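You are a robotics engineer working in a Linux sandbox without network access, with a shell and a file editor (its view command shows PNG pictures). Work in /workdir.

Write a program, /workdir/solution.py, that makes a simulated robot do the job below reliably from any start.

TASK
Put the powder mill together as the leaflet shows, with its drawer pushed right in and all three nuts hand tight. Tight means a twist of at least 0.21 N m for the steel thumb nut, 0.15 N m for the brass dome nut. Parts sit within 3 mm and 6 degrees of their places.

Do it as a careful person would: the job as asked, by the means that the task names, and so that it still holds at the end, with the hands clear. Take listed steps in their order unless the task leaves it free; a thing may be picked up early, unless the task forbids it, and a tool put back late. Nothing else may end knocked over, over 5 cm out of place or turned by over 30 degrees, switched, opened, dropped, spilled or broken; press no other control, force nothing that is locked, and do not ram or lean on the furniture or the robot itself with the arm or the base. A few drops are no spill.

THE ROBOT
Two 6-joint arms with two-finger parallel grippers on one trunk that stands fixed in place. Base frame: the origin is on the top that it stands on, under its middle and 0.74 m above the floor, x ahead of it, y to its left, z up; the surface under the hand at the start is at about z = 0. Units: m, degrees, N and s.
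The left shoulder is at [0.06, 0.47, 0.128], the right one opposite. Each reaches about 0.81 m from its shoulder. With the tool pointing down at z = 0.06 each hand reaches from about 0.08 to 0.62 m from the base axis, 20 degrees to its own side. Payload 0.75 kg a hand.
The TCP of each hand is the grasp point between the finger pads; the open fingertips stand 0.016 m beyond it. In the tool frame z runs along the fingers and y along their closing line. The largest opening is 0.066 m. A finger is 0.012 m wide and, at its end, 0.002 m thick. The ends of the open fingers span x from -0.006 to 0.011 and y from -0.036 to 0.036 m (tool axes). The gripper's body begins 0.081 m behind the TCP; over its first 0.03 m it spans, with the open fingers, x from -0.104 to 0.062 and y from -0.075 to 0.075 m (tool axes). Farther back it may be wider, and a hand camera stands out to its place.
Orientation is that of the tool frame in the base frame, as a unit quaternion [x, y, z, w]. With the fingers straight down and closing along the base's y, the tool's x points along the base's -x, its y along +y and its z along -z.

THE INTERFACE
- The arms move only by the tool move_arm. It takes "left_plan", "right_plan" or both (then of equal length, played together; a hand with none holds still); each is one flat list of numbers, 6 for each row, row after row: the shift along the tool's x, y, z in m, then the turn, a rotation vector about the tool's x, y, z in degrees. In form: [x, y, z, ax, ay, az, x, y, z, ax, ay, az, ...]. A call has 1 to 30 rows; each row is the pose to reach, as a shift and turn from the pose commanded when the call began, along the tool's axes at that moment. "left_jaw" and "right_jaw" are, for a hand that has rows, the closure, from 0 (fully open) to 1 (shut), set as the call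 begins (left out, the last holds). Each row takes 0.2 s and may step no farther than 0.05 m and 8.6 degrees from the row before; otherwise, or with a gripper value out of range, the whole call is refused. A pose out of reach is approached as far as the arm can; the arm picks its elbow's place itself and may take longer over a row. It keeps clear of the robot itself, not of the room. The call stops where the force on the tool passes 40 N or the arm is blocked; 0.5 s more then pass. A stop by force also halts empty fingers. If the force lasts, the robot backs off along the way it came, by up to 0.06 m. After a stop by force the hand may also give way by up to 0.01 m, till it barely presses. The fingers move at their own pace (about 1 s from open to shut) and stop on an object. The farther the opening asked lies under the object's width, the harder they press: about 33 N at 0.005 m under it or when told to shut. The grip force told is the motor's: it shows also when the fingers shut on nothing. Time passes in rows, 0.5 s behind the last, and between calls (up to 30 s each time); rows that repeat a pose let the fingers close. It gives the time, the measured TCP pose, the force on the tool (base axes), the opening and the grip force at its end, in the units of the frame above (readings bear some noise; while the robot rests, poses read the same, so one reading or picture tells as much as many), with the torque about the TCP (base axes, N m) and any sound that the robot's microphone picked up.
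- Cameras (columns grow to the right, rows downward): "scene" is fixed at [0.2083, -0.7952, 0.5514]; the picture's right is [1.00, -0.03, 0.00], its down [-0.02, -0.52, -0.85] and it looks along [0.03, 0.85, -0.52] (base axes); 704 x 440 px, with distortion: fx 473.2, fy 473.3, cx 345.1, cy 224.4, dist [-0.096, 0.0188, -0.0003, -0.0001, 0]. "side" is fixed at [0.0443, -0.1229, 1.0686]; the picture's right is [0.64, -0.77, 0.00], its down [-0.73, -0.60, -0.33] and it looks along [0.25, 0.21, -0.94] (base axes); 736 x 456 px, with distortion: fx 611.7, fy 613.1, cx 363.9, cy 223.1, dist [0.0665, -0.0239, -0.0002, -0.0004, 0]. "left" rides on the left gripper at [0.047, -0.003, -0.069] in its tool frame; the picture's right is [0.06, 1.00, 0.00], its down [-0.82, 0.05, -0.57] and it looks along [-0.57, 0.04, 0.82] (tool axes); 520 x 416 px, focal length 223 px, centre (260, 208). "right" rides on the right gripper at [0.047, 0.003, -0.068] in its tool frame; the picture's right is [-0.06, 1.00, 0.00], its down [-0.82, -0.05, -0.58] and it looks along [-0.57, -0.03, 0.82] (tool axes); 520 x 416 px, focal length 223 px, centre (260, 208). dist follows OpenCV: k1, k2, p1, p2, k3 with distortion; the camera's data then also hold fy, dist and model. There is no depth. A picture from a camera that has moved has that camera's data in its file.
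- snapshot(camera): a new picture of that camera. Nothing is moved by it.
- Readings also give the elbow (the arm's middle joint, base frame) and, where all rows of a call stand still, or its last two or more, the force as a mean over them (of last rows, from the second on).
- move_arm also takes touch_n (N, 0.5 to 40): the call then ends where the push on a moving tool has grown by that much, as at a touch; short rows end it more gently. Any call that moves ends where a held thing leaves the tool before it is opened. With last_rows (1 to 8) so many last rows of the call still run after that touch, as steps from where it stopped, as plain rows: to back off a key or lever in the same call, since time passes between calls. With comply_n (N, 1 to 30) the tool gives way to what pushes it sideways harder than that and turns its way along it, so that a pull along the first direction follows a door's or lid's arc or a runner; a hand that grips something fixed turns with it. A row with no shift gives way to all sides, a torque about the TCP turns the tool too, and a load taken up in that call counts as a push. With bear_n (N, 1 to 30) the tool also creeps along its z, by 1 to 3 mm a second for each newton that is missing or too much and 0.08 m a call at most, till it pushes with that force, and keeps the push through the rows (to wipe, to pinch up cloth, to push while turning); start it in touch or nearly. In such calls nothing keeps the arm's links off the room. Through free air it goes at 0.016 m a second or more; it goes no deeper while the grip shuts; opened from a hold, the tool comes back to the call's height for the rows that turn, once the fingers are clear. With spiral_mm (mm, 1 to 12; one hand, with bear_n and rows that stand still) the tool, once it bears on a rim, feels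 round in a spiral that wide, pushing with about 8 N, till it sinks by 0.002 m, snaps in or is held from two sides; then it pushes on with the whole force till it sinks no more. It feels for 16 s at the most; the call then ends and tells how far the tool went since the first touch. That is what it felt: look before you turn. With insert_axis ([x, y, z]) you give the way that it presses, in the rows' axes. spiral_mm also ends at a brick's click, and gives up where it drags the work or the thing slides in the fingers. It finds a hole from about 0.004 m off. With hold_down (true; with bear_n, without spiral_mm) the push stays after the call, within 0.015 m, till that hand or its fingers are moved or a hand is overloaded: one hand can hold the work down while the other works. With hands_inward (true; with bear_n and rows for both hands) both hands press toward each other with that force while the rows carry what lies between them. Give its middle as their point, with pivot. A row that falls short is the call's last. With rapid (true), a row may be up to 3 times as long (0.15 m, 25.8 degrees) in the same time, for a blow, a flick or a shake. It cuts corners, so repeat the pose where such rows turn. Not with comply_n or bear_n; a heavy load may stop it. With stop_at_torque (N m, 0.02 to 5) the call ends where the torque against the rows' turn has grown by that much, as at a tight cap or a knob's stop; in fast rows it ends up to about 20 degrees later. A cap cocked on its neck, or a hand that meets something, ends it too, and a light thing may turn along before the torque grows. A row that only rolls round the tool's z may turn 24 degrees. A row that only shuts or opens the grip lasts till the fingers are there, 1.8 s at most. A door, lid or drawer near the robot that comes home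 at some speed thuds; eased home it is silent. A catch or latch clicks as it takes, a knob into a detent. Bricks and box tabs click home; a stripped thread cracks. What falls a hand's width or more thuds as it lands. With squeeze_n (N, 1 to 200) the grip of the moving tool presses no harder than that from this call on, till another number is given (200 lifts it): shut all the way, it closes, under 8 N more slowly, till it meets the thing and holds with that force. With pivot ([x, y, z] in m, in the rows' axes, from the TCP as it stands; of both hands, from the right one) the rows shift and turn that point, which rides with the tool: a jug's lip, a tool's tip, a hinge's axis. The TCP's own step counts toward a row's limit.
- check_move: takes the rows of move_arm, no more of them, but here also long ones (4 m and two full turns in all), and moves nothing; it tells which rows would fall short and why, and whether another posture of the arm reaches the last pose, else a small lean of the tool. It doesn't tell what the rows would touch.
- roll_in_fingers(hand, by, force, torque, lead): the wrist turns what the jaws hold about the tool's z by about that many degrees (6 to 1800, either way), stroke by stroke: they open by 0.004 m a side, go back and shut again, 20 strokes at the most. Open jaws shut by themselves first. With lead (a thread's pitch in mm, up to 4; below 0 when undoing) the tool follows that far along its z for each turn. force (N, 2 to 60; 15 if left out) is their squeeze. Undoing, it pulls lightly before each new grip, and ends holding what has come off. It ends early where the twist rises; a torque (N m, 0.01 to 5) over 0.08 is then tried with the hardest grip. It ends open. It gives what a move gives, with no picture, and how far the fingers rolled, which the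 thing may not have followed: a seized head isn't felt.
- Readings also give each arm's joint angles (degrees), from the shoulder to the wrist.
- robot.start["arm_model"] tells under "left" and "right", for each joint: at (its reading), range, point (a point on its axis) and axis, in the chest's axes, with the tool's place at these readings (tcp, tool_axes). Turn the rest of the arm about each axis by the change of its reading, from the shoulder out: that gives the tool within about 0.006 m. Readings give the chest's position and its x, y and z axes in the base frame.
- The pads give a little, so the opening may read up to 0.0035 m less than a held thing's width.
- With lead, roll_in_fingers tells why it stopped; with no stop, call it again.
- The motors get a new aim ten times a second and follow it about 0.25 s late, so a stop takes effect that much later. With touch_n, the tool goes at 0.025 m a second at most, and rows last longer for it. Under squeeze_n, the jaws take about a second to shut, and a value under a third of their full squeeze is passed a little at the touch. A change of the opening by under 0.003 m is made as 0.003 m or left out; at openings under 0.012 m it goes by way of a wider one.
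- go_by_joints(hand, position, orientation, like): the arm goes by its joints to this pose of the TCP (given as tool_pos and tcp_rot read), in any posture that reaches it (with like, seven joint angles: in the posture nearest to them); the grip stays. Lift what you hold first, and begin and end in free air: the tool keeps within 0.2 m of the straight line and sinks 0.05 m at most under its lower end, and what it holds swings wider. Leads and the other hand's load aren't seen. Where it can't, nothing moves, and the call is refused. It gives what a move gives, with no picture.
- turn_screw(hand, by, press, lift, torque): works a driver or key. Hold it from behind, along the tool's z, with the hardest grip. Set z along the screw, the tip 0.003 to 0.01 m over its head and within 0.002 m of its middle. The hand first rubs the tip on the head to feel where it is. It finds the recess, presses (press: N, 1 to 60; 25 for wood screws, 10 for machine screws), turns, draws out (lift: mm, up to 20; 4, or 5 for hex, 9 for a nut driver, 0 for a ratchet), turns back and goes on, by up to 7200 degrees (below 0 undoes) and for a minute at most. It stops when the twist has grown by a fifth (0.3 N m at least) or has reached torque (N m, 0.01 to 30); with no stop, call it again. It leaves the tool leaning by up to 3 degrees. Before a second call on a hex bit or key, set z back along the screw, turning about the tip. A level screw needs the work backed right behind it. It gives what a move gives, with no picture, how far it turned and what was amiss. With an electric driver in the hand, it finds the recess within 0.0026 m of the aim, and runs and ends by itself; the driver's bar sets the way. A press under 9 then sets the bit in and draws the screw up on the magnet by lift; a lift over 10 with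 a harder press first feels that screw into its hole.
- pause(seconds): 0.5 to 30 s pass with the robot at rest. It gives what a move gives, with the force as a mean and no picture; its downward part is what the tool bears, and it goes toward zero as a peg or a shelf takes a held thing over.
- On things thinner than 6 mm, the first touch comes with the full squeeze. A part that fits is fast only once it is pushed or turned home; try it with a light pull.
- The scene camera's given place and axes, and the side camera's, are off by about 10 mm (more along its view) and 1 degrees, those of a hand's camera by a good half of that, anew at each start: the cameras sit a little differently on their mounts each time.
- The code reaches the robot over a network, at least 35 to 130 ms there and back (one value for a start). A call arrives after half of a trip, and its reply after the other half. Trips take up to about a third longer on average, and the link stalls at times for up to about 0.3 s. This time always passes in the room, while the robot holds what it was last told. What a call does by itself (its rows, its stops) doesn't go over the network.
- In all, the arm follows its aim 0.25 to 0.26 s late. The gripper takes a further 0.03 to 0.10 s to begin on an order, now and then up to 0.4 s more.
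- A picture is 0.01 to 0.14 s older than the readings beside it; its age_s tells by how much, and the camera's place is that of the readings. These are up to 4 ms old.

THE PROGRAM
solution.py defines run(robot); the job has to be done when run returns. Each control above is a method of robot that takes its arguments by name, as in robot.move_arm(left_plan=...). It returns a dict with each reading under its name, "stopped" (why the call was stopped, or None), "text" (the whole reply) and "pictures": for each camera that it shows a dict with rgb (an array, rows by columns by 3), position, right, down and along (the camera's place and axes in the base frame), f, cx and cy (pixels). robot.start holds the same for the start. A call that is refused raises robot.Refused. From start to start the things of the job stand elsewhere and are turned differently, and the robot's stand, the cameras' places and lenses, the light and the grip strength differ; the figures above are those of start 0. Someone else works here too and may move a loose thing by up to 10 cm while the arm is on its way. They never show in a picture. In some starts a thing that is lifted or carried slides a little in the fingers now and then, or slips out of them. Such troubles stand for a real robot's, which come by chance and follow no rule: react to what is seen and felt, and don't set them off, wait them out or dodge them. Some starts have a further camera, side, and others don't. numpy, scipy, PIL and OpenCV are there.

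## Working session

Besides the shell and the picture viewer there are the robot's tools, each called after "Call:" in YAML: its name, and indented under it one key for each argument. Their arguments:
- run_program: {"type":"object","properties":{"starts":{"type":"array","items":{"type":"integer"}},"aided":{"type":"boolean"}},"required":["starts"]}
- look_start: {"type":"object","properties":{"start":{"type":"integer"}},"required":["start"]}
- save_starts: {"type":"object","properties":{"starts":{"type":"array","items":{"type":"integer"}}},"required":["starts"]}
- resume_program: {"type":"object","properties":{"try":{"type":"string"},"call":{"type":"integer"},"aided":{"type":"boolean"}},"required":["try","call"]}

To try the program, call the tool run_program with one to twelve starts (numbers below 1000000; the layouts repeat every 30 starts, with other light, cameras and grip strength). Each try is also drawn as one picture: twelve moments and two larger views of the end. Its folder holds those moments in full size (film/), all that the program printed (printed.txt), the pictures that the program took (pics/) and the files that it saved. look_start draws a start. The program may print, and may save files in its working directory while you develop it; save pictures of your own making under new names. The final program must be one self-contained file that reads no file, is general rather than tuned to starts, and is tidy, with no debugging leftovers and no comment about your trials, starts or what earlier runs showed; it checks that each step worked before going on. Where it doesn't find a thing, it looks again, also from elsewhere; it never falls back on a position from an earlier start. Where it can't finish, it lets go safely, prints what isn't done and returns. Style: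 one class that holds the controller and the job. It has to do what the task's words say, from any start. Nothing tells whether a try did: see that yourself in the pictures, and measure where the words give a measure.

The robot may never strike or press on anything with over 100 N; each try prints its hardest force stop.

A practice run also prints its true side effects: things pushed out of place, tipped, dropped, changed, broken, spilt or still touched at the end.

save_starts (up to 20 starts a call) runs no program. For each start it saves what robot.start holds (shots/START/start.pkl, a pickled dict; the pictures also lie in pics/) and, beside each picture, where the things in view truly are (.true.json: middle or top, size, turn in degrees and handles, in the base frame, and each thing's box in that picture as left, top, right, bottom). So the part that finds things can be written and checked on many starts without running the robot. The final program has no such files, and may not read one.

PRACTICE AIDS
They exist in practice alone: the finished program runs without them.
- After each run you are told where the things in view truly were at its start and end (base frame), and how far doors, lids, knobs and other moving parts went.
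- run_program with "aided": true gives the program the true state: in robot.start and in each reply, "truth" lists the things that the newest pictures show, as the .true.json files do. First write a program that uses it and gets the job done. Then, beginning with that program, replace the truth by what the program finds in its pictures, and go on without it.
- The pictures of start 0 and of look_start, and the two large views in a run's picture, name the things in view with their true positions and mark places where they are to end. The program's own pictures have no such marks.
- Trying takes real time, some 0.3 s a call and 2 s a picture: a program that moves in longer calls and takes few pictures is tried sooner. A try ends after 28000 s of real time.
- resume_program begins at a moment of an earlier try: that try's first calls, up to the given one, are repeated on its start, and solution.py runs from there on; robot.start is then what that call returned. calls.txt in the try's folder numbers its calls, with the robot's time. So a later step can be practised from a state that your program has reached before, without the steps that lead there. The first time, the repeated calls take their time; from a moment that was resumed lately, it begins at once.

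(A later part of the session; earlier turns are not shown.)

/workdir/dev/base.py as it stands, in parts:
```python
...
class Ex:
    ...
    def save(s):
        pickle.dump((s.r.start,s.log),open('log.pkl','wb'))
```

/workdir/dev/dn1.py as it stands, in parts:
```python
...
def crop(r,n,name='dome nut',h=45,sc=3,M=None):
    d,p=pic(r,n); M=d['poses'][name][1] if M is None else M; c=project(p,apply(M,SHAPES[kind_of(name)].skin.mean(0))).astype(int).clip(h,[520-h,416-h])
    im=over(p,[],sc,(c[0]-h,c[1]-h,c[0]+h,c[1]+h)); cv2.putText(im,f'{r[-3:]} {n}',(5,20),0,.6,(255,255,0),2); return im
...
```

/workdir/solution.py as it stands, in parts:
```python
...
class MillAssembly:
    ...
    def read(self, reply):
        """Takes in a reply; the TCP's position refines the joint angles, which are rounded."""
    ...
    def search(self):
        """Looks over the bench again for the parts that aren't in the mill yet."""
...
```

View /workdir/tmp/a.png

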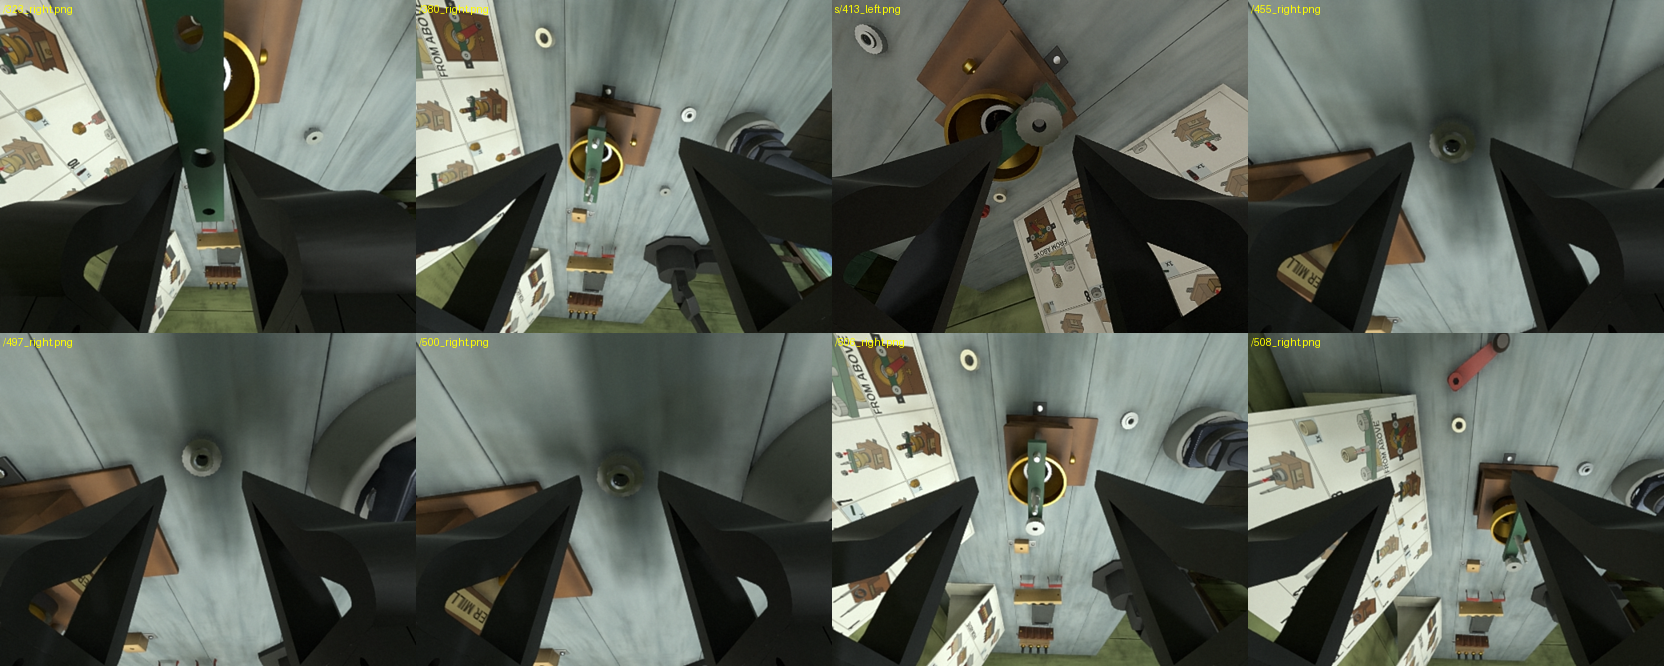

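```bash
cd /workdir/runs; python - <<'EOF'
import glob,re
from PIL import Image, ImageDraw
F={int(f.split('/')[-1].split('_')[0]):f for f in glob.glob('058_start1029/pics/*.png')}
sel=[n for n in sorted(F) if n>538][:18]
im=Image.new('RGB',(6*280,3*240))
for k,n in enumerate(sel):
    t=Image.open(F[n]).crop((120,50,400,290)); ImageDraw.Draw(t).text((3,3),F[n][-14:],fill='yellow'); im.paste(t,(k%6*280,k//6*240))
im.save('../tmp/a.png')
EOF
```

```text
(no output)
```

View /workdir/tmp/a.png

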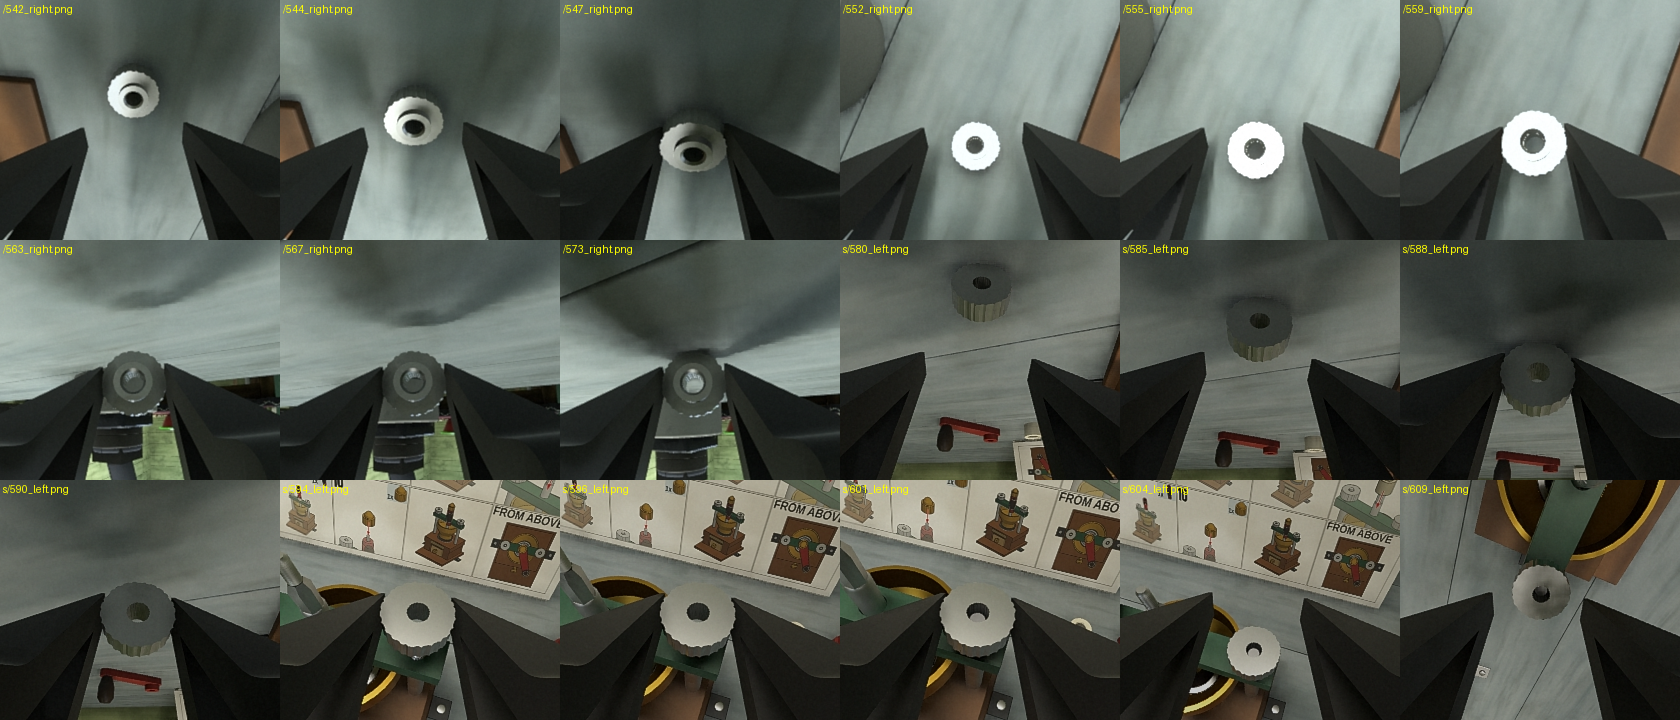

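```bash
cd /workdir; cat src/20_shapes.py src/35_map.py; python - <<'EOF'
import ast,re
s=open('/workdir/solution.py').read(); t=ast.parse(s)
names=[n.name for n in ast.walk(t) if isinstance(n,(ast.FunctionDef,ast.ClassDef))]
for n in t.body:
    if isinstance(n,ast.Assign): names+=[x.id for g in n.targets for x in ast.walk(g) if isinstance(x,ast.Name)]
    if isinstance(n,(ast.Import,ast.ImportFrom)): names+=[a.asname or a.name for a in n.names]
print('unused:',[n for n in names if len(re.findall(r'\b'+n+r'\b',s))<2])
print([l for l in s.splitlines() if re.search(r'\bopen\(|truth|pickle|print\(|TODO',l)])
EOF
```

```text
# ---------------------------------------------------------------------------- shapes

EDGE_STEP = 0.8 * MM
SKIN_STEP = 1.5 * MM


def between(start, end, step):
    """Evenly spaced points from start to end, and the step from each to the next."""
    count = max(2, round(np.linalg.norm(end - start) / step))
    stride = (end - start) / count
    return start + np.outer(np.arange(count) + 0.5, stride), np.tile(stride, (count, 1))


def around(radius, z, step):
    """The same for a circle about the z axis."""
    count = max(8, round(2 * np.pi * radius / step))
    angle = np.arange(count) * 2 * np.pi / count
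    x, y = radius * np.cos(angle), radius * np.sin(angle)
    return np.c_[x, y, np.full(count, z)], np.c_[-y, x, np.zeros(count)] * 2 * np.pi / count


def line(*corners):
    """Edges on a surface, such as the rim of a recess."""
    corners = np.array(corners, float) * MM
    return Record(kind='mark', edges=[between(a, b, EDGE_STEP) for a, b in zip(corners, corners[1:])],
                  skin=[])


def loop(*corners):
    return line(*corners, corners[0])


def hole(radius, x, y, z):
    points, strides = around(radius * MM, z * MM, EDGE_STEP)
    return Record(kind='mark', edges=[(points + [x * MM, y * MM, 0], strides)], skin=[])


def block(x, y, z, at=np.eye(4), taper=1.0):
    """A box, given by its extent along each axis; its width changes by a factor along x."""
    def placed(points):
        points[:, 1] *= np.interp(points[:, 0], (low[0], high[0]), (1, taper))
        return apply(at, points)

    low, high = np.array([x, y, z], float).T * MM
    corners = np.array(list(itertools.product(x, y, z))) * MM
    edges = [between(*placed(np.array(ends)), EDGE_STEP) for ends in itertools.combinations(corners, 2)
             if np.count_nonzero(ends[0] - ends[1]) == 1]
    axes = [np.linspace(a, b, int((b - a) / SKIN_STEP) + 2) for a, b in zip(low, high)]
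    grid = np.stack(np.meshgrid(*axes), -1).reshape(-1, 3)
    skin = placed(grid[((grid == low) | (grid == high)).any(1)])
    return Record(kind='block', at=at, taper=taper, low=low, high=high, edges=edges, skin=[skin])


def lathe(*rows, at=np.eye(4)):
    """A turned body, given from below as rows of height, outer radius and bore radius."""
    rows = np.array(rows, float) * MM
    outside, inside = rows[:, [0, 1]], rows[::-1, [0, 2]]
    profile = np.vstack([outside, inside])
    profile = profile[np.any(profile != np.roll(profile, 1, 0), 1)]
    edges, skin = [], []
    for before, here, after in zip(np.roll(profile, 1, 0), profile, np.roll(profile, -1, 0)):
        a, b = here - before, after - here
        if here[1] > 0 and a @ b < 0.85 * np.linalg.norm(a) * np.linalg.norm(b):
            points, strides = around(here[1], here[0], EDGE_STEP)
            edges.append((apply(at, points), strides @ at[:3, :3].T))
        skin += [apply(at, around(radius, z, SKIN_STEP)[0])
                 for z, radius in [here, *between(here, after, SKIN_STEP)[0]]]
    widest = rows[:, 1].max()
    return Record(kind='lathe', rows=rows, at=at, edges=edges, skin=skin,
                  low=np.array([-widest, -widest, rows[0, 0]]),
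                  high=np.array([widest, widest, rows[-1, 0]]))


def shape(*pieces):
    points, strides = (np.vstack(part) for part in zip(*(e for p in pieces for e in p.edges)))
    return Record(solids=[p for p in pieces if p.kind != 'mark'], points=points, strides=strides,
                  skin=np.vstack([np.empty((0, 3))] + [s for p in pieces for s in p.skin]))


def contour(solid, eye):
    """The edges along which a turned body curves away from the eye."""
    x, y, height = apply(inverse(solid.at), eye)
    for (z0, r0, _), (z1, r1, _) in zip(solid.rows, solid.rows[1:]):
        if z1 - z0 < MM:
            continue
        cosine = (r0 + (r1 - r0) * (height - z0) / (z1 - z0)) / (np.hypot(x, y) + 1e-9)
        for sign in (1, -1) if abs(cosine) < 1 else ():
            angle = np.arctan2(y, x) + sign * np.arccos(cosine)
            ends = [[r * np.cos(angle), r * np.sin(angle), z] for r, z in ((r0, z0), (r1, z1))]
            yield between(*apply(solid.at, np.array(ends)), EDGE_STEP)


def hidden(body, points, eye):
    """Which points lie behind a shape; all in the shape's own frame."""
    skin = 0.2 * MM
    result = np.zeros(len(points), bool)
    for solid in body.solids:
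        back = inverse(solid.at)
        start, end = apply(back, points), apply(back, eye)
        ray = end - start + 1e-12
        near, far = (solid.low + skin - start) / ray, (solid.high - skin - start) / ray
        enter = np.maximum(np.minimum(near, far).max(1), 0)
        leave = np.minimum(np.maximum(near, far).min(1), 1)
        hit = enter < leave
        if hit.any() and (solid.kind == 'lathe' or solid.taper < 1):
            along = np.linspace(enter[hit], leave[hit], 30)
            x, y, z = (start[hit] + along[..., None] * ray[hit]).T
            if solid.kind == 'lathe':
                radius, heights = np.hypot(x, y), solid.rows[:, 0] + 1e-7 * np.arange(len(solid.rows))
                outer, bore = (np.interp(z, heights, solid.rows[:, k]) for k in (1, 2))
                inside = (radius < outer - skin) & ((radius > bore + skin) | (bore <= 0))
            else:
                scale = np.interp(x, (solid.low[0], solid.high[0]), (1, solid.taper))
                inside = np.abs(y) < scale * solid.high[1] - skin
            hit[hit] = inside.any(1)
        result |= hit
    return result


POST = 52
ALONG_X = turn('y', 90)
SHAPES = {
    'trunk': shape(
        lathe((0, 50, 0), (35, 50, 0), (35, 32, 0), (90, 32, 0)),
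        lathe((0, 22, 0), (450, 22, 0), at=shift(-0.01, 0, 0.09) @ turn('y', -17)),
        *(lathe((0, 90, 0), (15, 90, 0), (15, 60, 0), (180, 60, 0), at=shift(*shoulder(side)[:2]))
          for side in SIDES.values())),
    'mill': shape(
        block((-105, 60), (-70, 70), (0, 7.7)),
        block((-54, 55), (-64, 64), (43, 61.8)),
        lathe((61.8, 31, 23.5), (70, 31, 23.5)),
        hole(4.1, 0, 0, 61.8), hole(2.7, 12.5, 0, 61.8), hole(2.7, -12.5, 0, 61.8),
        *(piece for s in (1, -1) for piece in (
            block((-52, 52), sorted((32 * s, 60.5 * s)), (7.7, 43)),
            lathe((61.8, 6, 0), (130, 6, 0), (130, 3.9, 0), (156.5, 3.9, 0),
                  at=shift(y=s * POST * MM)),
            line((-12.3, 70 * s, 2), (-12.3, 92.3 * s, 2), (12.3, 92.3 * s, 2), (12.3, 70 * s, 2))))),
    'stand': shape(block((-20, 20), (-20, 20), (0, 20))),
    'leaflet': shape(block((0, 1), (-210, 210), (0, 305), at=shift(x=-0.093) @ turn('y', 30))),
    'drawer': shape(
        block((-43.6, 43.6), (-27.7, 27.7), (0, 33)),
        loop((-40.5, -24.5, 33), (40.5, -24.5, 33), (40.5, 24.5, 33), (-40.5, 24.5, 33)),
        lathe((-62.7, 5.6, 0), (-60.1, 8.6, 0), (-53.2, 8.6, 0), (-50.3, 3.8, 0), (-43.6, 3.8, 0),
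              at=shift(z=19 * MM) @ ALONG_X)),
    'ring burr': shape(lathe((0, 23, 13.2), (22, 22.4, 17.9))),
    'spindle': shape(
        lathe((0, 3.7, 0), (13, 3.7, 0), (13, 11.7, 0), (35, 7.1, 0), (35, 6, 0), (110, 6, 0),
              (110, 5, 0), (127.4, 5, 0), (127.4, 3, 0), (141, 3, 0))),
    'hopper': shape(lathe((0, 27, 23.7), (14, 27, 23.7), (36, 43, 39.8), (54, 43, 39.8))),
    'bridge bar': shape(
        block((-67, 67), (-11, 11), (0, 12)),
        hole(6.7, 0, 0, 12), hole(4.5, POST, 0, 12), hole(4.5, -POST, 0, 12)),
    'thumb nut': shape(lathe((0, 5.3, 5.2), (4.2, 13.8, 4.3), (14, 13.8, 4.3))),
    'collar': shape(lathe((0, 12, 6.2), (18, 12, 6.2))),
    'crank': shape(
        block((-11.3, 82.8), (-13, 13), (0, 10), taper=0.62),
        lathe((10, 11.1, 4.9), (18, 11.1, 4.9)),
        lathe((10, 7.1, 0), (20, 10.7, 0), (37.4, 11.1, 0), (44, 7, 0), at=shift(x=75.3 * MM))),
    'dome nut': shape(
        lathe((0, 12.5, 0), (12, 12.5, 0), (12, 9.8, 0), (16.2, 8.9, 0), (19.7, 6.3, 0),
              (21.4, 3.4, 0), (22, 0, 0)),
        hole(3.8, 0, 0, 0)),
}
GRIPPER_BODY = np.array(list(itertools.product((-104, 62), (-75, 75), (-135, -76)))) * MM
DOORWAY = block((-185, -105), (-58, 58), (0, 1)).skin[0]


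def finger_edges(width):
    """The clearest edges of both fingers at this opening, in the tool's frame."""
    edges = [((-2.05, 0.25, 13), (-17.4, 4.44, -30)), ((9.16, 3.07, 13), (16.8, 19.5, -25)),
             ((1.42, 2.15, -5), (-7.56, 4.6, -30)), ((-0.5, -0.1, 15.1), (6, -0.05, 15.3))]
    return shape(*(line(*[(x, s * (y + width / 2 / MM), z) for x, y, z in edge])
                   for edge in edges for s in (1, -1)))


def finger_hull(width, side, heights, count=2):
    """Points on the wedge that encloses a finger, at these distances from its tip."""
    points = []
    for up in heights:
        across = np.linspace(-2 - 0.37 * up, 9 + 0.22 * up, count)
        outward = np.linspace(0, 2.2 + 0.43 * up, count)
        points += [(x, side * (y + width / 2 / MM), FINGERTIP / MM - up)
                   for x in across for y in outward if x in across[[0, -1]] or y in outward[[0, -1]]]
    return np.array(points) * MM


def finger_points(width):
    heights = [0, 3, 6, 10, 14, 19, 25, 32, 40, 50, 60, 72, 85]
    return np.vstack([finger_hull(width, side, heights, 5) for side in (1, -1)])


@functools.lru_cache(maxsize=64)
def gripper_points(width):
    """Points on the fingers, the gripper's body and the wrist, in the tool's frame."""
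    parts = [finger_points(width)]
    for x, y, levels in (((-106, 66), (-77, 77), (-76, -95, -115, -135)),
                         ((-60, 60), (-60, 60), (-160, -185, -210, -235))):
        grid = np.stack(np.meshgrid(np.linspace(*x, 19), np.linspace(*y, 17), levels), -1).reshape(-1, 3)
        outer = np.isin(grid[:, 0], x) | np.isin(grid[:, 1], y) | (grid[:, 2] == -76)
        parts.append(grid[outer] * MM)
    camera = itertools.product((32, 42, 52, 62), (-15, -5, 5, 15), (-56,))
    return np.vstack([*parts, np.array(list(camera)) * MM])


# ---------------------------------------------------------------------------- the bench map

CELL = 2 * MM
MAP_CORNER = np.array([-0.16, -0.8])
MAP_SIZE = (500, 800)
MARGINS = (2 * MM, 4 * MM, 8 * MM, 14 * MM, 22 * MM)


def cells(points):
    index = np.clip(((points[..., :2] - MAP_CORNER) / CELL).astype(int), 0, np.array(MAP_SIZE) - 1)
    return index[..., 0], index[..., 1]


def disc(radius):
    size = 2 * round(radius / CELL) + 1
    return cv2.getStructuringElement(cv2.MORPH_ELLIPSE, (size, size))


def grown(relief):
    """A height map, grown sideways by each of the margins."""
    return [cv2.dilate(relief, disc(margin)) for margin in MARGINS]


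def clearance(reliefs, points):
    """The widest of the margins that the points keep from everything on the bench."""
    index, kept = cells(points), 0.0
    for margin, relief in zip(MARGINS, reliefs):
        if np.any(points[:, 2] < relief[index]):
            break
        kept = margin
    return kept

unused: ['__init__']
["                print(f'{title}: {mishap}')", "            print('Not done: ' + '; '.join(title for title, _ in steps))", "            print('The mill is put together.')"]
```

Call:
run_program:
  starts: [1036,1037,1038,1039,1040,1041,1042,1043,1044,1045,1046,1047]

```text
start 1036: the program ran to its end; ended at 1079 s after 776 calls; force stops 0; side effects: none; picture: runs/059_start1036/film.png
truly, at the start (base frame, m): powder drawer middle [0.238, 0.164, 0.017], turned 176.0 degrees; ring burr middle [0.451, 0.328, 0.011], turned 104.0 degrees; burr spindle middle [0.342, 0.291, 0.078], turned -82.0 degrees; brass hopper middle [0.112, 0.132, 0.027], turned 149.0 degrees; green bridge bar middle [0.131, -0.197, 0.006], turned 23.0 degrees; cream spacer collar middle [0.479, -0.087, 0.009], turned -157.0 degrees; red crank middle [0.186, -0.069, 0.022], turned -120.0 degrees; steel thumb nut middle [0.293, -0.08, 0.007], turned 173.0 degrees; steel thumb nut middle [0.426, -0.188, 0.007], turned -90.0 degrees; brass dome nut middle [0.486, -0.242, 0.011], turned 5.0 degrees; mill leaflet middle [0.609, 0.047, 0.133], turned -82.0 degrees; red spring clip middle [0.304, 0.458, 0.016], turned -87.0 degrees; red spring clip middle [0.21, 0.445, 0.016], turned -75.0 degrees
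truly, at the end (base frame, m): powder drawer middle [0.322, 0.01, 0.025], turned -81.0 degrees; ring burr middle [0.339, 0.013, 0.073], turned 24.0 degrees; burr spindle middle [0.34, 0.014, 0.12], turned 94.0 degrees; brass hopper middle [0.34, 0.012, 0.097], turned 25.0 degrees; green bridge bar middle [0.34, 0.014, 0.136], turned -82.0 degrees; cream spacer collar middle [0.34, 0.014, 0.151], turned -140.0 degrees; red crank middle [0.31, -0.01, 0.182], turned -141.0 degrees; steel thumb nut middle [0.333, 0.065, 0.149], turned 156.0 degrees; steel thumb nut middle [0.347, -0.038, 0.149], turned -95.0 degrees; brass dome nut middle [0.339, 0.013, 0.189], turned 78.0 degrees; red spring clip middle [0.304, 0.458, 0.016], turned -87.0 degrees; pale mould half middle [0.253, 0.542, 0.023], turned 13.0 degrees; red spring clip middle [0.21, 0.445, 0.016], turned -75.0 degrees; mould leaflet middle [0.48, 0.749, 0.133], turned -82.0 degrees
The mill is put together.

start 1037: the program ran to its end; ended at 1076 s after 754 calls; force stops 0; side effects: none; picture: runs/059_start1037/film.png
truly, at the start (base frame, m): powder drawer middle [0.187, 0.044, 0.017], turned 103.0 degrees; ring burr middle [0.442, -0.092, 0.011], turned -120.0 degrees; burr spindle middle [0.365, 0.209, 0.078], turned -86.0 degrees; brass hopper middle [0.378, 0.106, 0.027], turned 180.0 degrees; green bridge bar middle [0.26, -0.232, 0.006], turned 14.0 degrees; cream spacer collar middle [0.464, -0.255, 0.009], turned 96.0 degrees; red crank middle [0.181, -0.078, 0.022], turned 114.0 degrees; steel thumb nut middle [0.313, -0.165, 0.007], turned -88.0 degrees; steel thumb nut middle [0.36, -0.244, 0.007], turned 3.0 degrees; brass dome nut middle [0.354, -0.301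, 0.011], turned -16.0 degrees; mill leaflet middle [0.621, -0.048, 0.133], turned -86.0 degrees; red spring clip middle [0.243, 0.37, 0.016], turned -79.0 degrees; red spring clip middle [0.338, 0.377, 0.016], turned -91.0 degrees
truly, at the end (base frame, m): powder drawer middle [0.329, -0.069, 0.025], turned -86.0 degrees; ring burr middle [0.346, -0.069, 0.073], turned -58.0 degrees; burr spindle middle [0.346, -0.068, 0.12], turned 150.0 degrees; brass hopper middle [0.346, -0.07, 0.097], turned -91.0 degrees; green bridge bar middle [0.347, -0.068, 0.136], turned -86.0 degrees; cream spacer collar middle [0.346, -0.068, 0.151], turned 77.0 degrees; red crank middle [0.315, -0.09, 0.183], turned -145.0 degrees; steel thumb nut middle [0.342, -0.017, 0.149], turned 166.0 degrees; steel thumb nut middle [0.35, -0.12, 0.149], turned 100.0 degrees; brass dome nut middle [0.346, -0.068, 0.189], turned 104.0 degrees; red spring clip middle [0.338, 0.377, 0.016], turned -91.0 degrees; red spring clip middle [0.243, 0.37, 0.016], turned -79.0 degrees; mould leaflet middle [0.531, 0.658, 0.133], turned -86.0 degrees
start the drawer: the crank slipped out of the fingers
The mill is put together.

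start 1038: the program ran to its end; ended at 1170 s after 875 calls; force stops 0; side effects: none; picture: runs/059_start1038/film.png
truly, at the start (base frame, m): powder drawer middle [0.237, 0.096, 0.017], turned 93.0 degrees; ring burr middle [0.268, 0.228, 0.011], turned 47.0 degrees; burr spindle middle [0.365, 0.215, 0.078], turned -89.0 degrees; brass hopper middle [0.44, -0.016, 0.027], turned -156.0 degrees; green bridge bar middle [0.071, -0.213, 0.006], turned 161.0 degrees; cream spacer collar middle [0.276, -0.269, 0.009], turned -27.0 degrees; red crank middle [0.16, -0.006, 0.022], turned 59.0 degrees; steel thumb nut middle [0.214, -0.087, 0.007], turned 83.0 degrees; steel thumb nut middle [0.2, -0.196, 0.007], turned 51.0 degrees; brass dome nut middle [0.477, -0.304, 0.011], turned 94.0 degrees; mill leaflet middle [0.616, -0.047, 0.133], turned -88.0 degrees; red spring clip middle [0.251, 0.382, 0.016], turned -82.0 degrees; red spring clip middle [0.346, 0.385, 0.016], turned -94.0 degrees
truly, at the end (base frame, m): powder drawer middle [0.315, -0.062, 0.025], turned -88.0 degrees; ring burr middle [0.332, -0.061, 0.073], turned 128.0 degrees; burr spindle middle [0.331, -0.061, 0.12], turned -34.0 degrees; brass hopper middle [0.332, -0.061, 0.097], turned 87.0 degrees; green bridge bar middle [0.331, -0.06, 0.136], turned 91.0 degrees; cream spacer collar middle [0.331, -0.061, 0.151], turned -16.0 degrees; red crank middle [0.298, -0.081, 0.182], turned -148.0 degrees; steel thumb nut middle [0.333, -0.113, 0.149], turned -71.0 degrees; steel thumb nut middle [0.331, -0.009, 0.149], turned 47.0 degrees; brass dome nut middle [0.33, -0.061, 0.189], turned 42.0 degrees; pale mould half middle [0.304, 0.474, 0.023], turned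 6.0 degrees; red spring clip middle [0.346, 0.385, 0.016], turned -94.0 degrees; red spring clip middle [0.251, 0.382, 0.016], turned -82.0 degrees; mould leaflet middle [0.553, 0.655, 0.133], turned -89.0 degrees; dark mould half middle [0.295, 0.824, 0.023], turned -3.0 degrees
The mill is put together.

start 1039: the program ran to its end; ended at 995 s after 751 calls; force stops 0; side effects: none; picture: runs/059_start1039/film.png
truly, at the start (base frame, m): powder drawer middle [0.238, 0.171, 0.017], turned -179.0 degrees; ring burr middle [0.464, 0.301, 0.011], turned 81.0 degrees; burr spindle middle [0.366, 0.302, 0.078], turned -94.0 degrees; brass hopper middle [0.419, 0.089, 0.027], turned -9.0 degrees; green bridge bar middle [0.133, -0.068, 0.006], turned 174.0 degrees; cream spacer collar middle [0.432, -0.156, 0.009], turned -84.0 degrees; red crank middle [0.129, -0.219, 0.022], turned 115.0 degrees; steel thumb nut middle [0.349, -0.113, 0.007], turned -81.0 degrees; steel thumb nut middle [0.212, -0.137, 0.007], turned 177.0 degrees; brass dome nut middle [0.201, -0.321, 0.011], turned -11.0 degrees; mill leaflet middle [0.582, 0.009, 0.133], turned -94.0 degrees; red spring clip middle [0.364, 0.473, 0.016], turned -99.0 degrees; red spring clip middle [0.269, 0.48, 0.016], turned -87.0 degrees
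truly, at the end (base frame, m): powder drawer middle [0.288, 0.033, 0.025], turned -94.0 degrees; ring burr middle [0.305, 0.031, 0.073], turned 3.0 degrees; burr spindle middle [0.304, 0.031, 0.12], turned -158.0 degrees; brass hopper middle [0.306, 0.031, 0.097], turned -55.0 degrees; green bridge bar middle [0.305, 0.03, 0.136], turned -95.0 degrees; cream spacer collar middle [0.304, 0.031, 0.151], turned -62.0 degrees; red crank middle [0.27, 0.014, 0.182], turned -154.0 degrees; steel thumb nut middle [0.3, -0.021, 0.149], turned -68.0 degrees; steel thumb nut middle [0.309, 0.083, 0.149], turned 49.0 degrees; brass dome nut middle [0.304, 0.03, 0.189], turned 106.0 degrees; red spring clip middle [0.269, 0.48, 0.016], turned -87.0 degrees; red spring clip middle [0.364, 0.473, 0.016], turned -99.0 degrees; pale mould half middle [0.332, 0.565, 0.023], turned 1.0 degrees; mould leaflet middle [0.597, 0.72, 0.133], turned -94.0 degrees
put in the thumb nut 2: the thumb nut 2 is not where it was
The mill is put together.

start 1040: the program ran to its end; ended at 975 s after 693 calls; force stops 0; side effects: none; picture: runs/059_start1040/film.png
truly, at the start (base frame, m): powder drawer middle [0.206, -0.108, 0.017], turned -74.0 degrees; ring burr middle [0.156, -0.04, 0.011], turned 172.0 degrees; burr spindle middle [0.33, 0.022, 0.078], turned -78.0 degrees; brass hopper middle [0.402, -0.069, 0.027], turned 102.0 degrees; green bridge bar middle [0.274, -0.406, 0.006], turned -155.0 degrees; cream spacer collar middle [0.192, -0.286, 0.009], turned 120.0 degrees; red crank middle [0.444, -0.277, 0.022], turned -107.0 degrees; steel thumb nut middle [0.402, -0.404, 0.007], turned -46.0 degrees; steel thumb nut middle [0.512, -0.423,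 0.007], turned 135.0 degrees; brass dome nut middle [0.569, -0.476, 0.011], turned 159.0 degrees; mould leaflet middle [0.434, 0.489, 0.133], turned -78.0 degrees; dark mould half middle [0.15, 0.608, 0.023], turned 8.0 degrees; pale mould half middle [0.223, 0.266, 0.023], turned 17.0 degrees; piercing pin middle [0.191, 0.714, 0.042], turned -78.0 degrees; piercing pin middle [0.153, 0.706, 0.042], turned -78.0 degrees; piercing pin middle [0.116, 0.698, 0.042], turned -78.0 degrees
truly, at the end (base frame, m): powder drawer middle [0.331, -0.259, 0.025], turned -78.0 degrees; ring burr middle [0.348, -0.254, 0.073], turned 169.0 degrees; burr spindle middle [0.348, -0.255, 0.12], turned 97.0 degrees; brass hopper middle [0.348, -0.254, 0.097], turned 107.0 degrees; green bridge bar middle [0.348, -0.255, 0.136], turned 102.0 degrees; cream spacer collar middle [0.347, -0.255, 0.151], turned 127.0 degrees; red crank middle [0.319, -0.281, 0.182], turned -138.0 degrees; steel thumb nut middle [0.337, -0.204, 0.149], turned -80.0 degrees; steel thumb nut middle [0.358, -0.306, 0.149], turned -106.0 degrees; brass dome nut middle [0.347, -0.255, 0.189], turned -21.0 degrees; mould leaflet middle [0.434, 0.489, 0.133], turned -78.0 degrees; dark mould half middle [0.15, 0.608, 0.023], turned 8.0 degrees; pale mould half middle [0.223, 0.266, 0.023], turned 17.0 degrees; piercing pin middle [0.191, 0.714, 0.042], turned -78.0 degrees; piercing pin middle [0.153, 0.706, 0.042], turned -78.0 degrees; piercing pin middle [0.116, 0.698, 0.042], turned -78.0 degrees
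The mill is put together.

start 1041: the program ran to its end; ended at 957 s after 718 calls; force stops 0; side effects: none; picture: runs/059_start1041/film.png
truly, at the start (base frame, m): powder drawer middle [0.224, 0.119, 0.017], turned 39.0 degrees; ring burr middle [0.533, 0.253, 0.011], turned -45.0 degrees; burr spindle middle [0.396, 0.258, 0.078], turned -92.0 degrees; brass hopper middle [0.458, -0.029, 0.027], turned 80.0 degrees; green bridge bar middle [0.361, -0.342, 0.006], turned -131.0 degrees; cream spacer collar middle [0.105, -0.022, 0.009], turned -106.0 degrees; red crank middle [0.148, -0.26, 0.022], turned 39.0 degrees; steel thumb nut middle [0.417, -0.125, 0.007], turned -12.0 degrees; steel thumb nut middle [0.292, -0.149, 0.007], turned -90.0 degrees; brass dome nut middle [0.458, -0.199, 0.011], turned 114.0 degrees; mill leaflet middle [0.629, -0.021, 0.133], turned -93.0 degrees
truly, at the end (base frame, m): powder drawer middle [0.328, -0.013, 0.025], turned -93.0 degrees; ring burr middle [0.345, -0.015, 0.073], turned -107.0 degrees; burr spindle middle [0.345, -0.015, 0.12], turned -97.0 degrees; brass hopper middle [0.346, -0.015, 0.097], turned 130.0 degrees; green bridge bar middle [0.346, -0.014, 0.136], turned 88.0 degrees; cream spacer collar middle [0.345, -0.015, 0.151], turned 109.0 degrees; red crank middle [0.312, -0.032, 0.183], turned -152.0 degrees; steel thumb nut middle [0.347, 0.037, 0.149], turned -72.0 degrees; steel thumb nut middle [0.343, -0.067, 0.149], turned 130.0 degrees; brass dome nut middle [0.345, -0.015, 0.189], turned -125.0 degrees; red spring clip middle [0.294, 0.432, 0.016], turned -85.0 degrees; pale mould half middle [0.353, 0.52, 0.023], turned 3.0 degrees; red spring clip middle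 [0.388, 0.429, 0.016], turned -97.0 degrees; mould leaflet middle [0.613, 0.684, 0.133], turned -92.0 degrees
The mill is put together.

start 1042: the program ran to its end; ended at 908 s after 689 calls; force stops 0; side effects: none; picture: runs/059_start1042/film.png
truly, at the start (base frame, m): powder drawer middle [0.257, 0.174, 0.017], turned -154.0 degrees; ring burr middle [0.117, 0.027, 0.011], turned -3.0 degrees; burr spindle middle [0.338, 0.267, 0.078], turned -88.0 degrees; brass hopper middle [0.184, 0.337, 0.027], turned -125.0 degrees; green bridge bar middle [0.088, -0.102, 0.006], turned 0.0 degrees; cream spacer collar middle [0.47, -0.29, 0.009], turned 122.0 degrees; red crank middle [0.199, -0.368, 0.022], turned 45.0 degrees; steel thumb nut middle [0.215, -0.117, 0.007], turned 19.0 degrees; steel thumb nut middle [0.37, -0.231, 0.007], turned 179.0 degrees; brass dome nut middle [0.558, -0.301, 0.011], turned -130.0 degrees; mill leaflet middle [0.511, 0.049, 0.133], turned -98.0 degrees
truly, at the end (base frame, m): powder drawer middle [0.289, -0.008, 0.025], turned -89.0 degrees; ring burr middle [0.306, -0.01, 0.073], turned -32.0 degrees; burr spindle middle [0.306, -0.008, 0.12], turned -94.0 degrees; brass hopper middle [0.307, -0.01, 0.097], turned 47.0 degrees; green bridge bar middle [0.307, -0.009, 0.136], turned -88.0 degrees; cream spacer collar middle [0.306, -0.009, 0.151], turned 150.0 degrees; red crank middle [0.274, -0.028, 0.183], turned -149.0 degrees; steel thumb nut middle [0.308, -0.061, 0.149], turned -70.0 degrees; steel thumb nut middle [0.304, 0.043, 0.149], turned -165.0 degrees; brass dome nut middle [0.306, -0.008, 0.189], turned -140.0 degrees; red spring clip middle [0.318, 0.437, 0.016],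 turned -93.0 degrees; pale mould half middle [0.276, 0.526, 0.023], turned 7.0 degrees; red spring clip middle [0.223, 0.434, 0.016], turned -81.0 degrees; mould leaflet middle [0.523, 0.708, 0.133], turned -88.0 degrees
The mill is put together.

start 1043: the program ran to its end; ended at 1055 s after 757 calls; force stops 0; side effects: none; picture: runs/059_start1043/film.png
truly, at the start (base frame, m): powder drawer middle [0.151, 0.01, 0.017], turned 17.0 degrees; ring burr middle [0.089, 0.194, 0.011], turned 95.0 degrees; burr spindle middle [0.357, 0.227, 0.078], turned -93.0 degrees; brass hopper middle [0.366, 0.122, 0.027], turned -94.0 degrees; green bridge bar middle [0.386, -0.013, 0.006], turned 100.0 degrees; cream spacer collar middle [0.143, -0.118, 0.009], turned -45.0 degrees; red crank middle [0.42, -0.305, 0.022], turned -70.0 degrees; steel thumb nut middle [0.285, -0.246, 0.007], turned -20.0 degrees; steel thumb nut middle [0.264, -0.358, 0.007], turned 147.0 degrees; brass dome nut middle [0.256, -0.43, 0.011], turned 60.0 degrees; mill leaflet middle [0.582, -0.059, 0.133], turned -93.0 degrees; red spring clip middle [0.255, 0.402, 0.016], turned -86.0 degrees; red spring clip middle [0.35, 0.398, 0.016], turned -98.0 degrees
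truly, at the end (base frame, m): powder drawer middle [0.287, -0.046, 0.025], turned -92.0 degrees; ring burr middle [0.304, -0.046, 0.073], turned 122.0 degrees; burr spindle middle [0.304, -0.046, 0.12], turned -159.0 degrees; brass hopper middle [0.304, -0.047, 0.097], turned -4.0 degrees; green bridge bar middle [0.304, -0.046, 0.136], turned 87.0 degrees; cream spacer collar middle [0.304, -0.046, 0.151], turned -84.0 degrees; red crank middle [0.27, -0.064, 0.183], turned -153.0 degrees; steel thumb nut middle [0.302, -0.098, 0.149], turned -3.0 degrees; steel thumb nut middle [0.306, 0.006, 0.149], turned -178.0 degrees; brass dome nut middle [0.304, -0.047, 0.189], turned 6.0 degrees; pale mould half middle [0.315, 0.489, 0.023], turned 2.0 degrees; red spring clip middle [0.255, 0.402, 0.016], turned -86.0 degrees; red spring clip middle [0.35, 0.398, 0.016], turned -98.0 degrees; mould leaflet middle [0.576, 0.652, 0.133], turned -93.0 degrees
The mill is put together.

start 1044: the program ran to its end; ended at 1026 s after 734 calls; force stops 0; side effects: none; picture: runs/059_start1044/film.png
truly, at the start (base frame, m): powder drawer middle [0.237, -0.034, 0.017], turned -14.0 degrees; ring burr middle [0.13, -0.054, 0.011], turned 171.0 degrees; burr spindle middle [0.322, 0.115, 0.078], turned -80.0 degrees; brass hopper middle [0.435, 0.193, 0.027], turned -114.0 degrees; green bridge bar middle [0.34, -0.483, 0.006], turned 16.0 degrees; cream spacer collar middle [0.182, -0.183, 0.009], turned -131.0 degrees; red crank middle [0.446, -0.365, 0.022], turned 122.0 degrees; steel thumb nut middle [0.438, -0.181, 0.007], turned 39.0 degrees; steel thumb nut middle [0.371, -0.349, 0.007], turned 103.0 degrees; brass dome nut middle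 [0.39, -0.527, 0.011], turned 119.0 degrees; mould leaflet middle [0.444, 0.577, 0.133], turned -80.0 degrees; pale mould half middle [0.224, 0.362, 0.023], turned 15.0 degrees; red spring clip middle [0.278, 0.28, 0.016], turned -85.0 degrees; red spring clip middle [0.185, 0.264, 0.016], turned -73.0 degrees; dark mould half middle [0.165, 0.708, 0.023], turned 6.0 degrees
truly, at the end (base frame, m): powder drawer middle [0.311, -0.165, 0.025], turned -80.0 degrees; ring burr middle [0.328, -0.163, 0.073], turned 166.0 degrees; burr spindle middle [0.328, -0.163, 0.12], turned 157.0 degrees; brass hopper middle [0.329, -0.163, 0.097], turned -128.0 degrees; green bridge bar middle [0.329, -0.162, 0.136], turned 100.0 degrees; cream spacer collar middle [0.328, -0.162, 0.151], turned -106.0 degrees; red crank middle [0.299, -0.187, 0.182], turned -140.0 degrees; steel thumb nut middle [0.32, -0.112, 0.149], turned -74.0 degrees; steel thumb nut middle [0.337, -0.214, 0.149], turned 158.0 degrees; brass dome nut middle [0.328, -0.163, 0.189], turned 118.0 degrees; mould leaflet middle [0.444, 0.577, 0.133], turned -80.0 degrees; pale mould half middle [0.224, 0.362, 0.023], turned 15.0 degrees; red spring clip middle [0.278, 0.28, 0.016], turned -85.0 degrees; red spring clip middle [0.185, 0.264, 0.016], turned -73.0 degrees; dark mould half middle [0.165, 0.708, 0.023], turned 6.0 degrees
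The mill is put together.

start 1045: the program ran to its end; ended at 1021 s after 752 calls; force stops 0; side effects: none; picture: runs/059_start1045/film.png
truly, at the start (base frame, m): powder drawer middle [0.207, 0.06, 0.017], turned -85.0 degrees; ring burr middle [0.314, 0.347, 0.011], turned -80.0 degrees; burr spindle middle [0.363, 0.235, 0.078], turned -91.0 degrees; brass hopper middle [0.428, 0.001, 0.027], turned 65.0 degrees; green bridge bar middle [0.415, -0.256, 0.006], turned 97.0 degrees; cream spacer collar middle [0.381, -0.426, 0.009], turned -77.0 degrees; red crank middle [0.126, -0.117, 0.022], turned -38.0 degrees; steel thumb nut middle [0.245, -0.156, 0.007], turned 9.0 degrees; steel thumb nut middle [0.423, -0.117, 0.007], turned 72.0 degrees; brass dome nut middle [0.267, -0.368, 0.011], turned -27.0 degrees; mill leaflet middle [0.605, -0.035, 0.133], turned -91.0 degrees; red spring clip middle [0.256, 0.407, 0.016], turned -84.0 degrees; red spring clip middle [0.351, 0.405, 0.016], turned -96.0 degrees
truly, at the end (base frame, m): powder drawer middle [0.303, -0.038, 0.025], turned -91.0 degrees; ring burr middle [0.32, -0.04, 0.073], turned 130.0 degrees; burr spindle middle [0.319, -0.039, 0.12], turned 145.0 degrees; brass hopper middle [0.32, -0.04, 0.097], turned 33.0 degrees; green bridge bar middle [0.319, -0.039, 0.136], turned 89.0 degrees; cream spacer collar middle [0.319, -0.039, 0.151], turned -24.0 degrees; red crank middle [0.286, -0.058, 0.182], turned -150.0 degrees; steel thumb nut middle [0.319, -0.091, 0.149], turned -154.0 degrees; steel thumb nut middle [0.32, 0.013, 0.149], turned -31.0 degrees; brass dome nut middle [0.319, -0.039, 0.189], turned 107.0 degrees; pale mould half middle [0.313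, 0.496, 0.023], turned 4.0 degrees; red spring clip middle [0.256, 0.407, 0.016], turned -84.0 degrees; red spring clip middle [0.351, 0.405, 0.016], turned -96.0 degrees; mould leaflet middle [0.568, 0.667, 0.133], turned -91.0 degrees
The mill is put together.

start 1046: the program ran to its end; ended at 1092 s after 873 calls; force stops 0; side effects: none; picture: runs/059_start1046/film.png
truly, at the start (base frame, m): powder drawer middle [0.153, -0.115, 0.017], turned 99.0 degrees; ring burr middle [0.436, 0.081, 0.011], turned 139.0 degrees; burr spindle middle [0.341, 0.112, 0.078], turned -81.0 degrees; brass hopper middle [0.281, -0.028, 0.027], turned 72.0 degrees; green bridge bar middle [0.184, -0.314, 0.006], turned 65.0 degrees; cream spacer collar middle [0.375, -0.382, 0.009], turned 1.0 degrees; red crank middle [0.474, -0.147, 0.022], turned -55.0 degrees; steel thumb nut middle [0.268, -0.264, 0.007], turned 149.0 degrees; steel thumb nut middle [0.283, -0.35, 0.007], turned -117.0 degrees; brass dome nut middle [0.488, -0.514, 0.011], turned -108.0 degrees; mould leaflet middle [0.466, 0.573, 0.133], turned -81.0 degrees; pale mould half middle [0.245, 0.359, 0.023], turned 14.0 degrees; red spring clip middle [0.298, 0.277, 0.016], turned -86.0 degrees; red spring clip middle [0.204, 0.261, 0.016], turned -74.0 degrees; dark mould half middle [0.187, 0.705, 0.023], turned 5.0 degrees; piercing pin middle [0.232, 0.808, 0.042], turned -81.0 degrees
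truly, at the end (base frame, m): powder drawer middle [0.329, -0.169, 0.025], turned -81.0 degrees; ring burr middle [0.346, -0.166, 0.073], turned 73.0 degrees; burr spindle middle [0.346, -0.166, 0.12], turned 158.0 degrees; brass hopper middle [0.347, -0.165, 0.097], turned 73.0 degrees; green bridge bar middle [0.347, -0.166, 0.136], turned 99.0 degrees; cream spacer collar middle [0.346, -0.166, 0.151], turned 39.0 degrees; red crank middle [0.319, -0.191, 0.183], turned -138.0 degrees; steel thumb nut middle [0.338, -0.115, 0.149], turned -39.0 degrees; steel thumb nut middle [0.355, -0.217, 0.149], turned -164.0 degrees; brass dome nut middle [0.347, -0.166, 0.189], turned -162.0 degrees; mould leaflet middle [0.466, 0.573, 0.133], turned -81.0 degrees; pale mould half middle [0.245, 0.359, 0.023], turned 14.0 degrees; red spring clip middle [0.298, 0.277, 0.016], turned -86.0 degrees; red spring clip middle [0.204, 0.261, 0.016], turned -74.0 degrees; dark mould half middle [0.187, 0.705, 0.023], turned 5.0 degrees; piercing pin middle [0.232, 0.808, 0.042], turned -81.0 degrees
The mill is put together.

start 1047: the program ran to its end; ended at 1179 s after 896 calls; force stops 0; side effects: none; picture: runs/059_start1047/film.png
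truly, at the start (base frame, m): powder drawer middle [0.197, 0.171, 0.017], turned -84.0 degrees; ring burr middle [0.208, -0.048, 0.011], turned 20.0 degrees; burr spindle middle [0.384, 0.287, 0.078], turned -90.0 degrees; brass hopper middle [0.438, 0.089, 0.027], turned -127.0 degrees; green bridge bar middle [0.378, -0.322, 0.006], turned 21.0 degrees; cream spacer collar middle [0.217, -0.308, 0.009], turned -132.0 degrees; red crank middle [0.394, -0.137, 0.022], turned -178.0 degrees; steel thumb nut middle [0.223, 0.033, 0.007], turned 101.0 degrees; steel thumb nut middle [0.188, -0.196, 0.007], turned -46.0 degrees; brass dome nut middle [0.483, -0.202, 0.011], turned 8.0 degrees; mill leaflet middle [0.624, 0.041, 0.133], turned -89.0 degrees
truly, at the end (base frame, m): powder drawer middle [0.325, 0.014, 0.025], turned -91.0 degrees; ring burr middle [0.343, 0.012, 0.073], turned 4.0 degrees; burr spindle middle [0.342, 0.013, 0.12], turned -155.0 degrees; brass hopper middle [0.343, 0.012, 0.097], turned -163.0 degrees; green bridge bar middle [0.343, 0.013, 0.136], turned -90.0 degrees; cream spacer collar middle [0.343, 0.013, 0.151], turned 74.0 degrees; red crank middle [0.309, -0.006, 0.182], turned -151.0 degrees; steel thumb nut middle [0.342, 0.065, 0.149], turned -81.0 degrees; steel thumb nut middle [0.342, -0.039, 0.149], turned -57.0 degrees; brass dome nut middle [0.342, 0.013, 0.189], turned 82.0 degrees; red spring clip middle [0.275, 0.458, 0.016], turned -83.0 degrees; red spring clip middle [0.37, 0.457, 0.016], turned -95.0 degrees; pale mould half middle [0.332, 0.548, 0.023], turned 5.0 degrees; mould leaflet middle [0.586, 0.721, 0.133], turned -90.0 degrees
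put in the crank: the crank slipped out of the fingers
The mill is put together.
```

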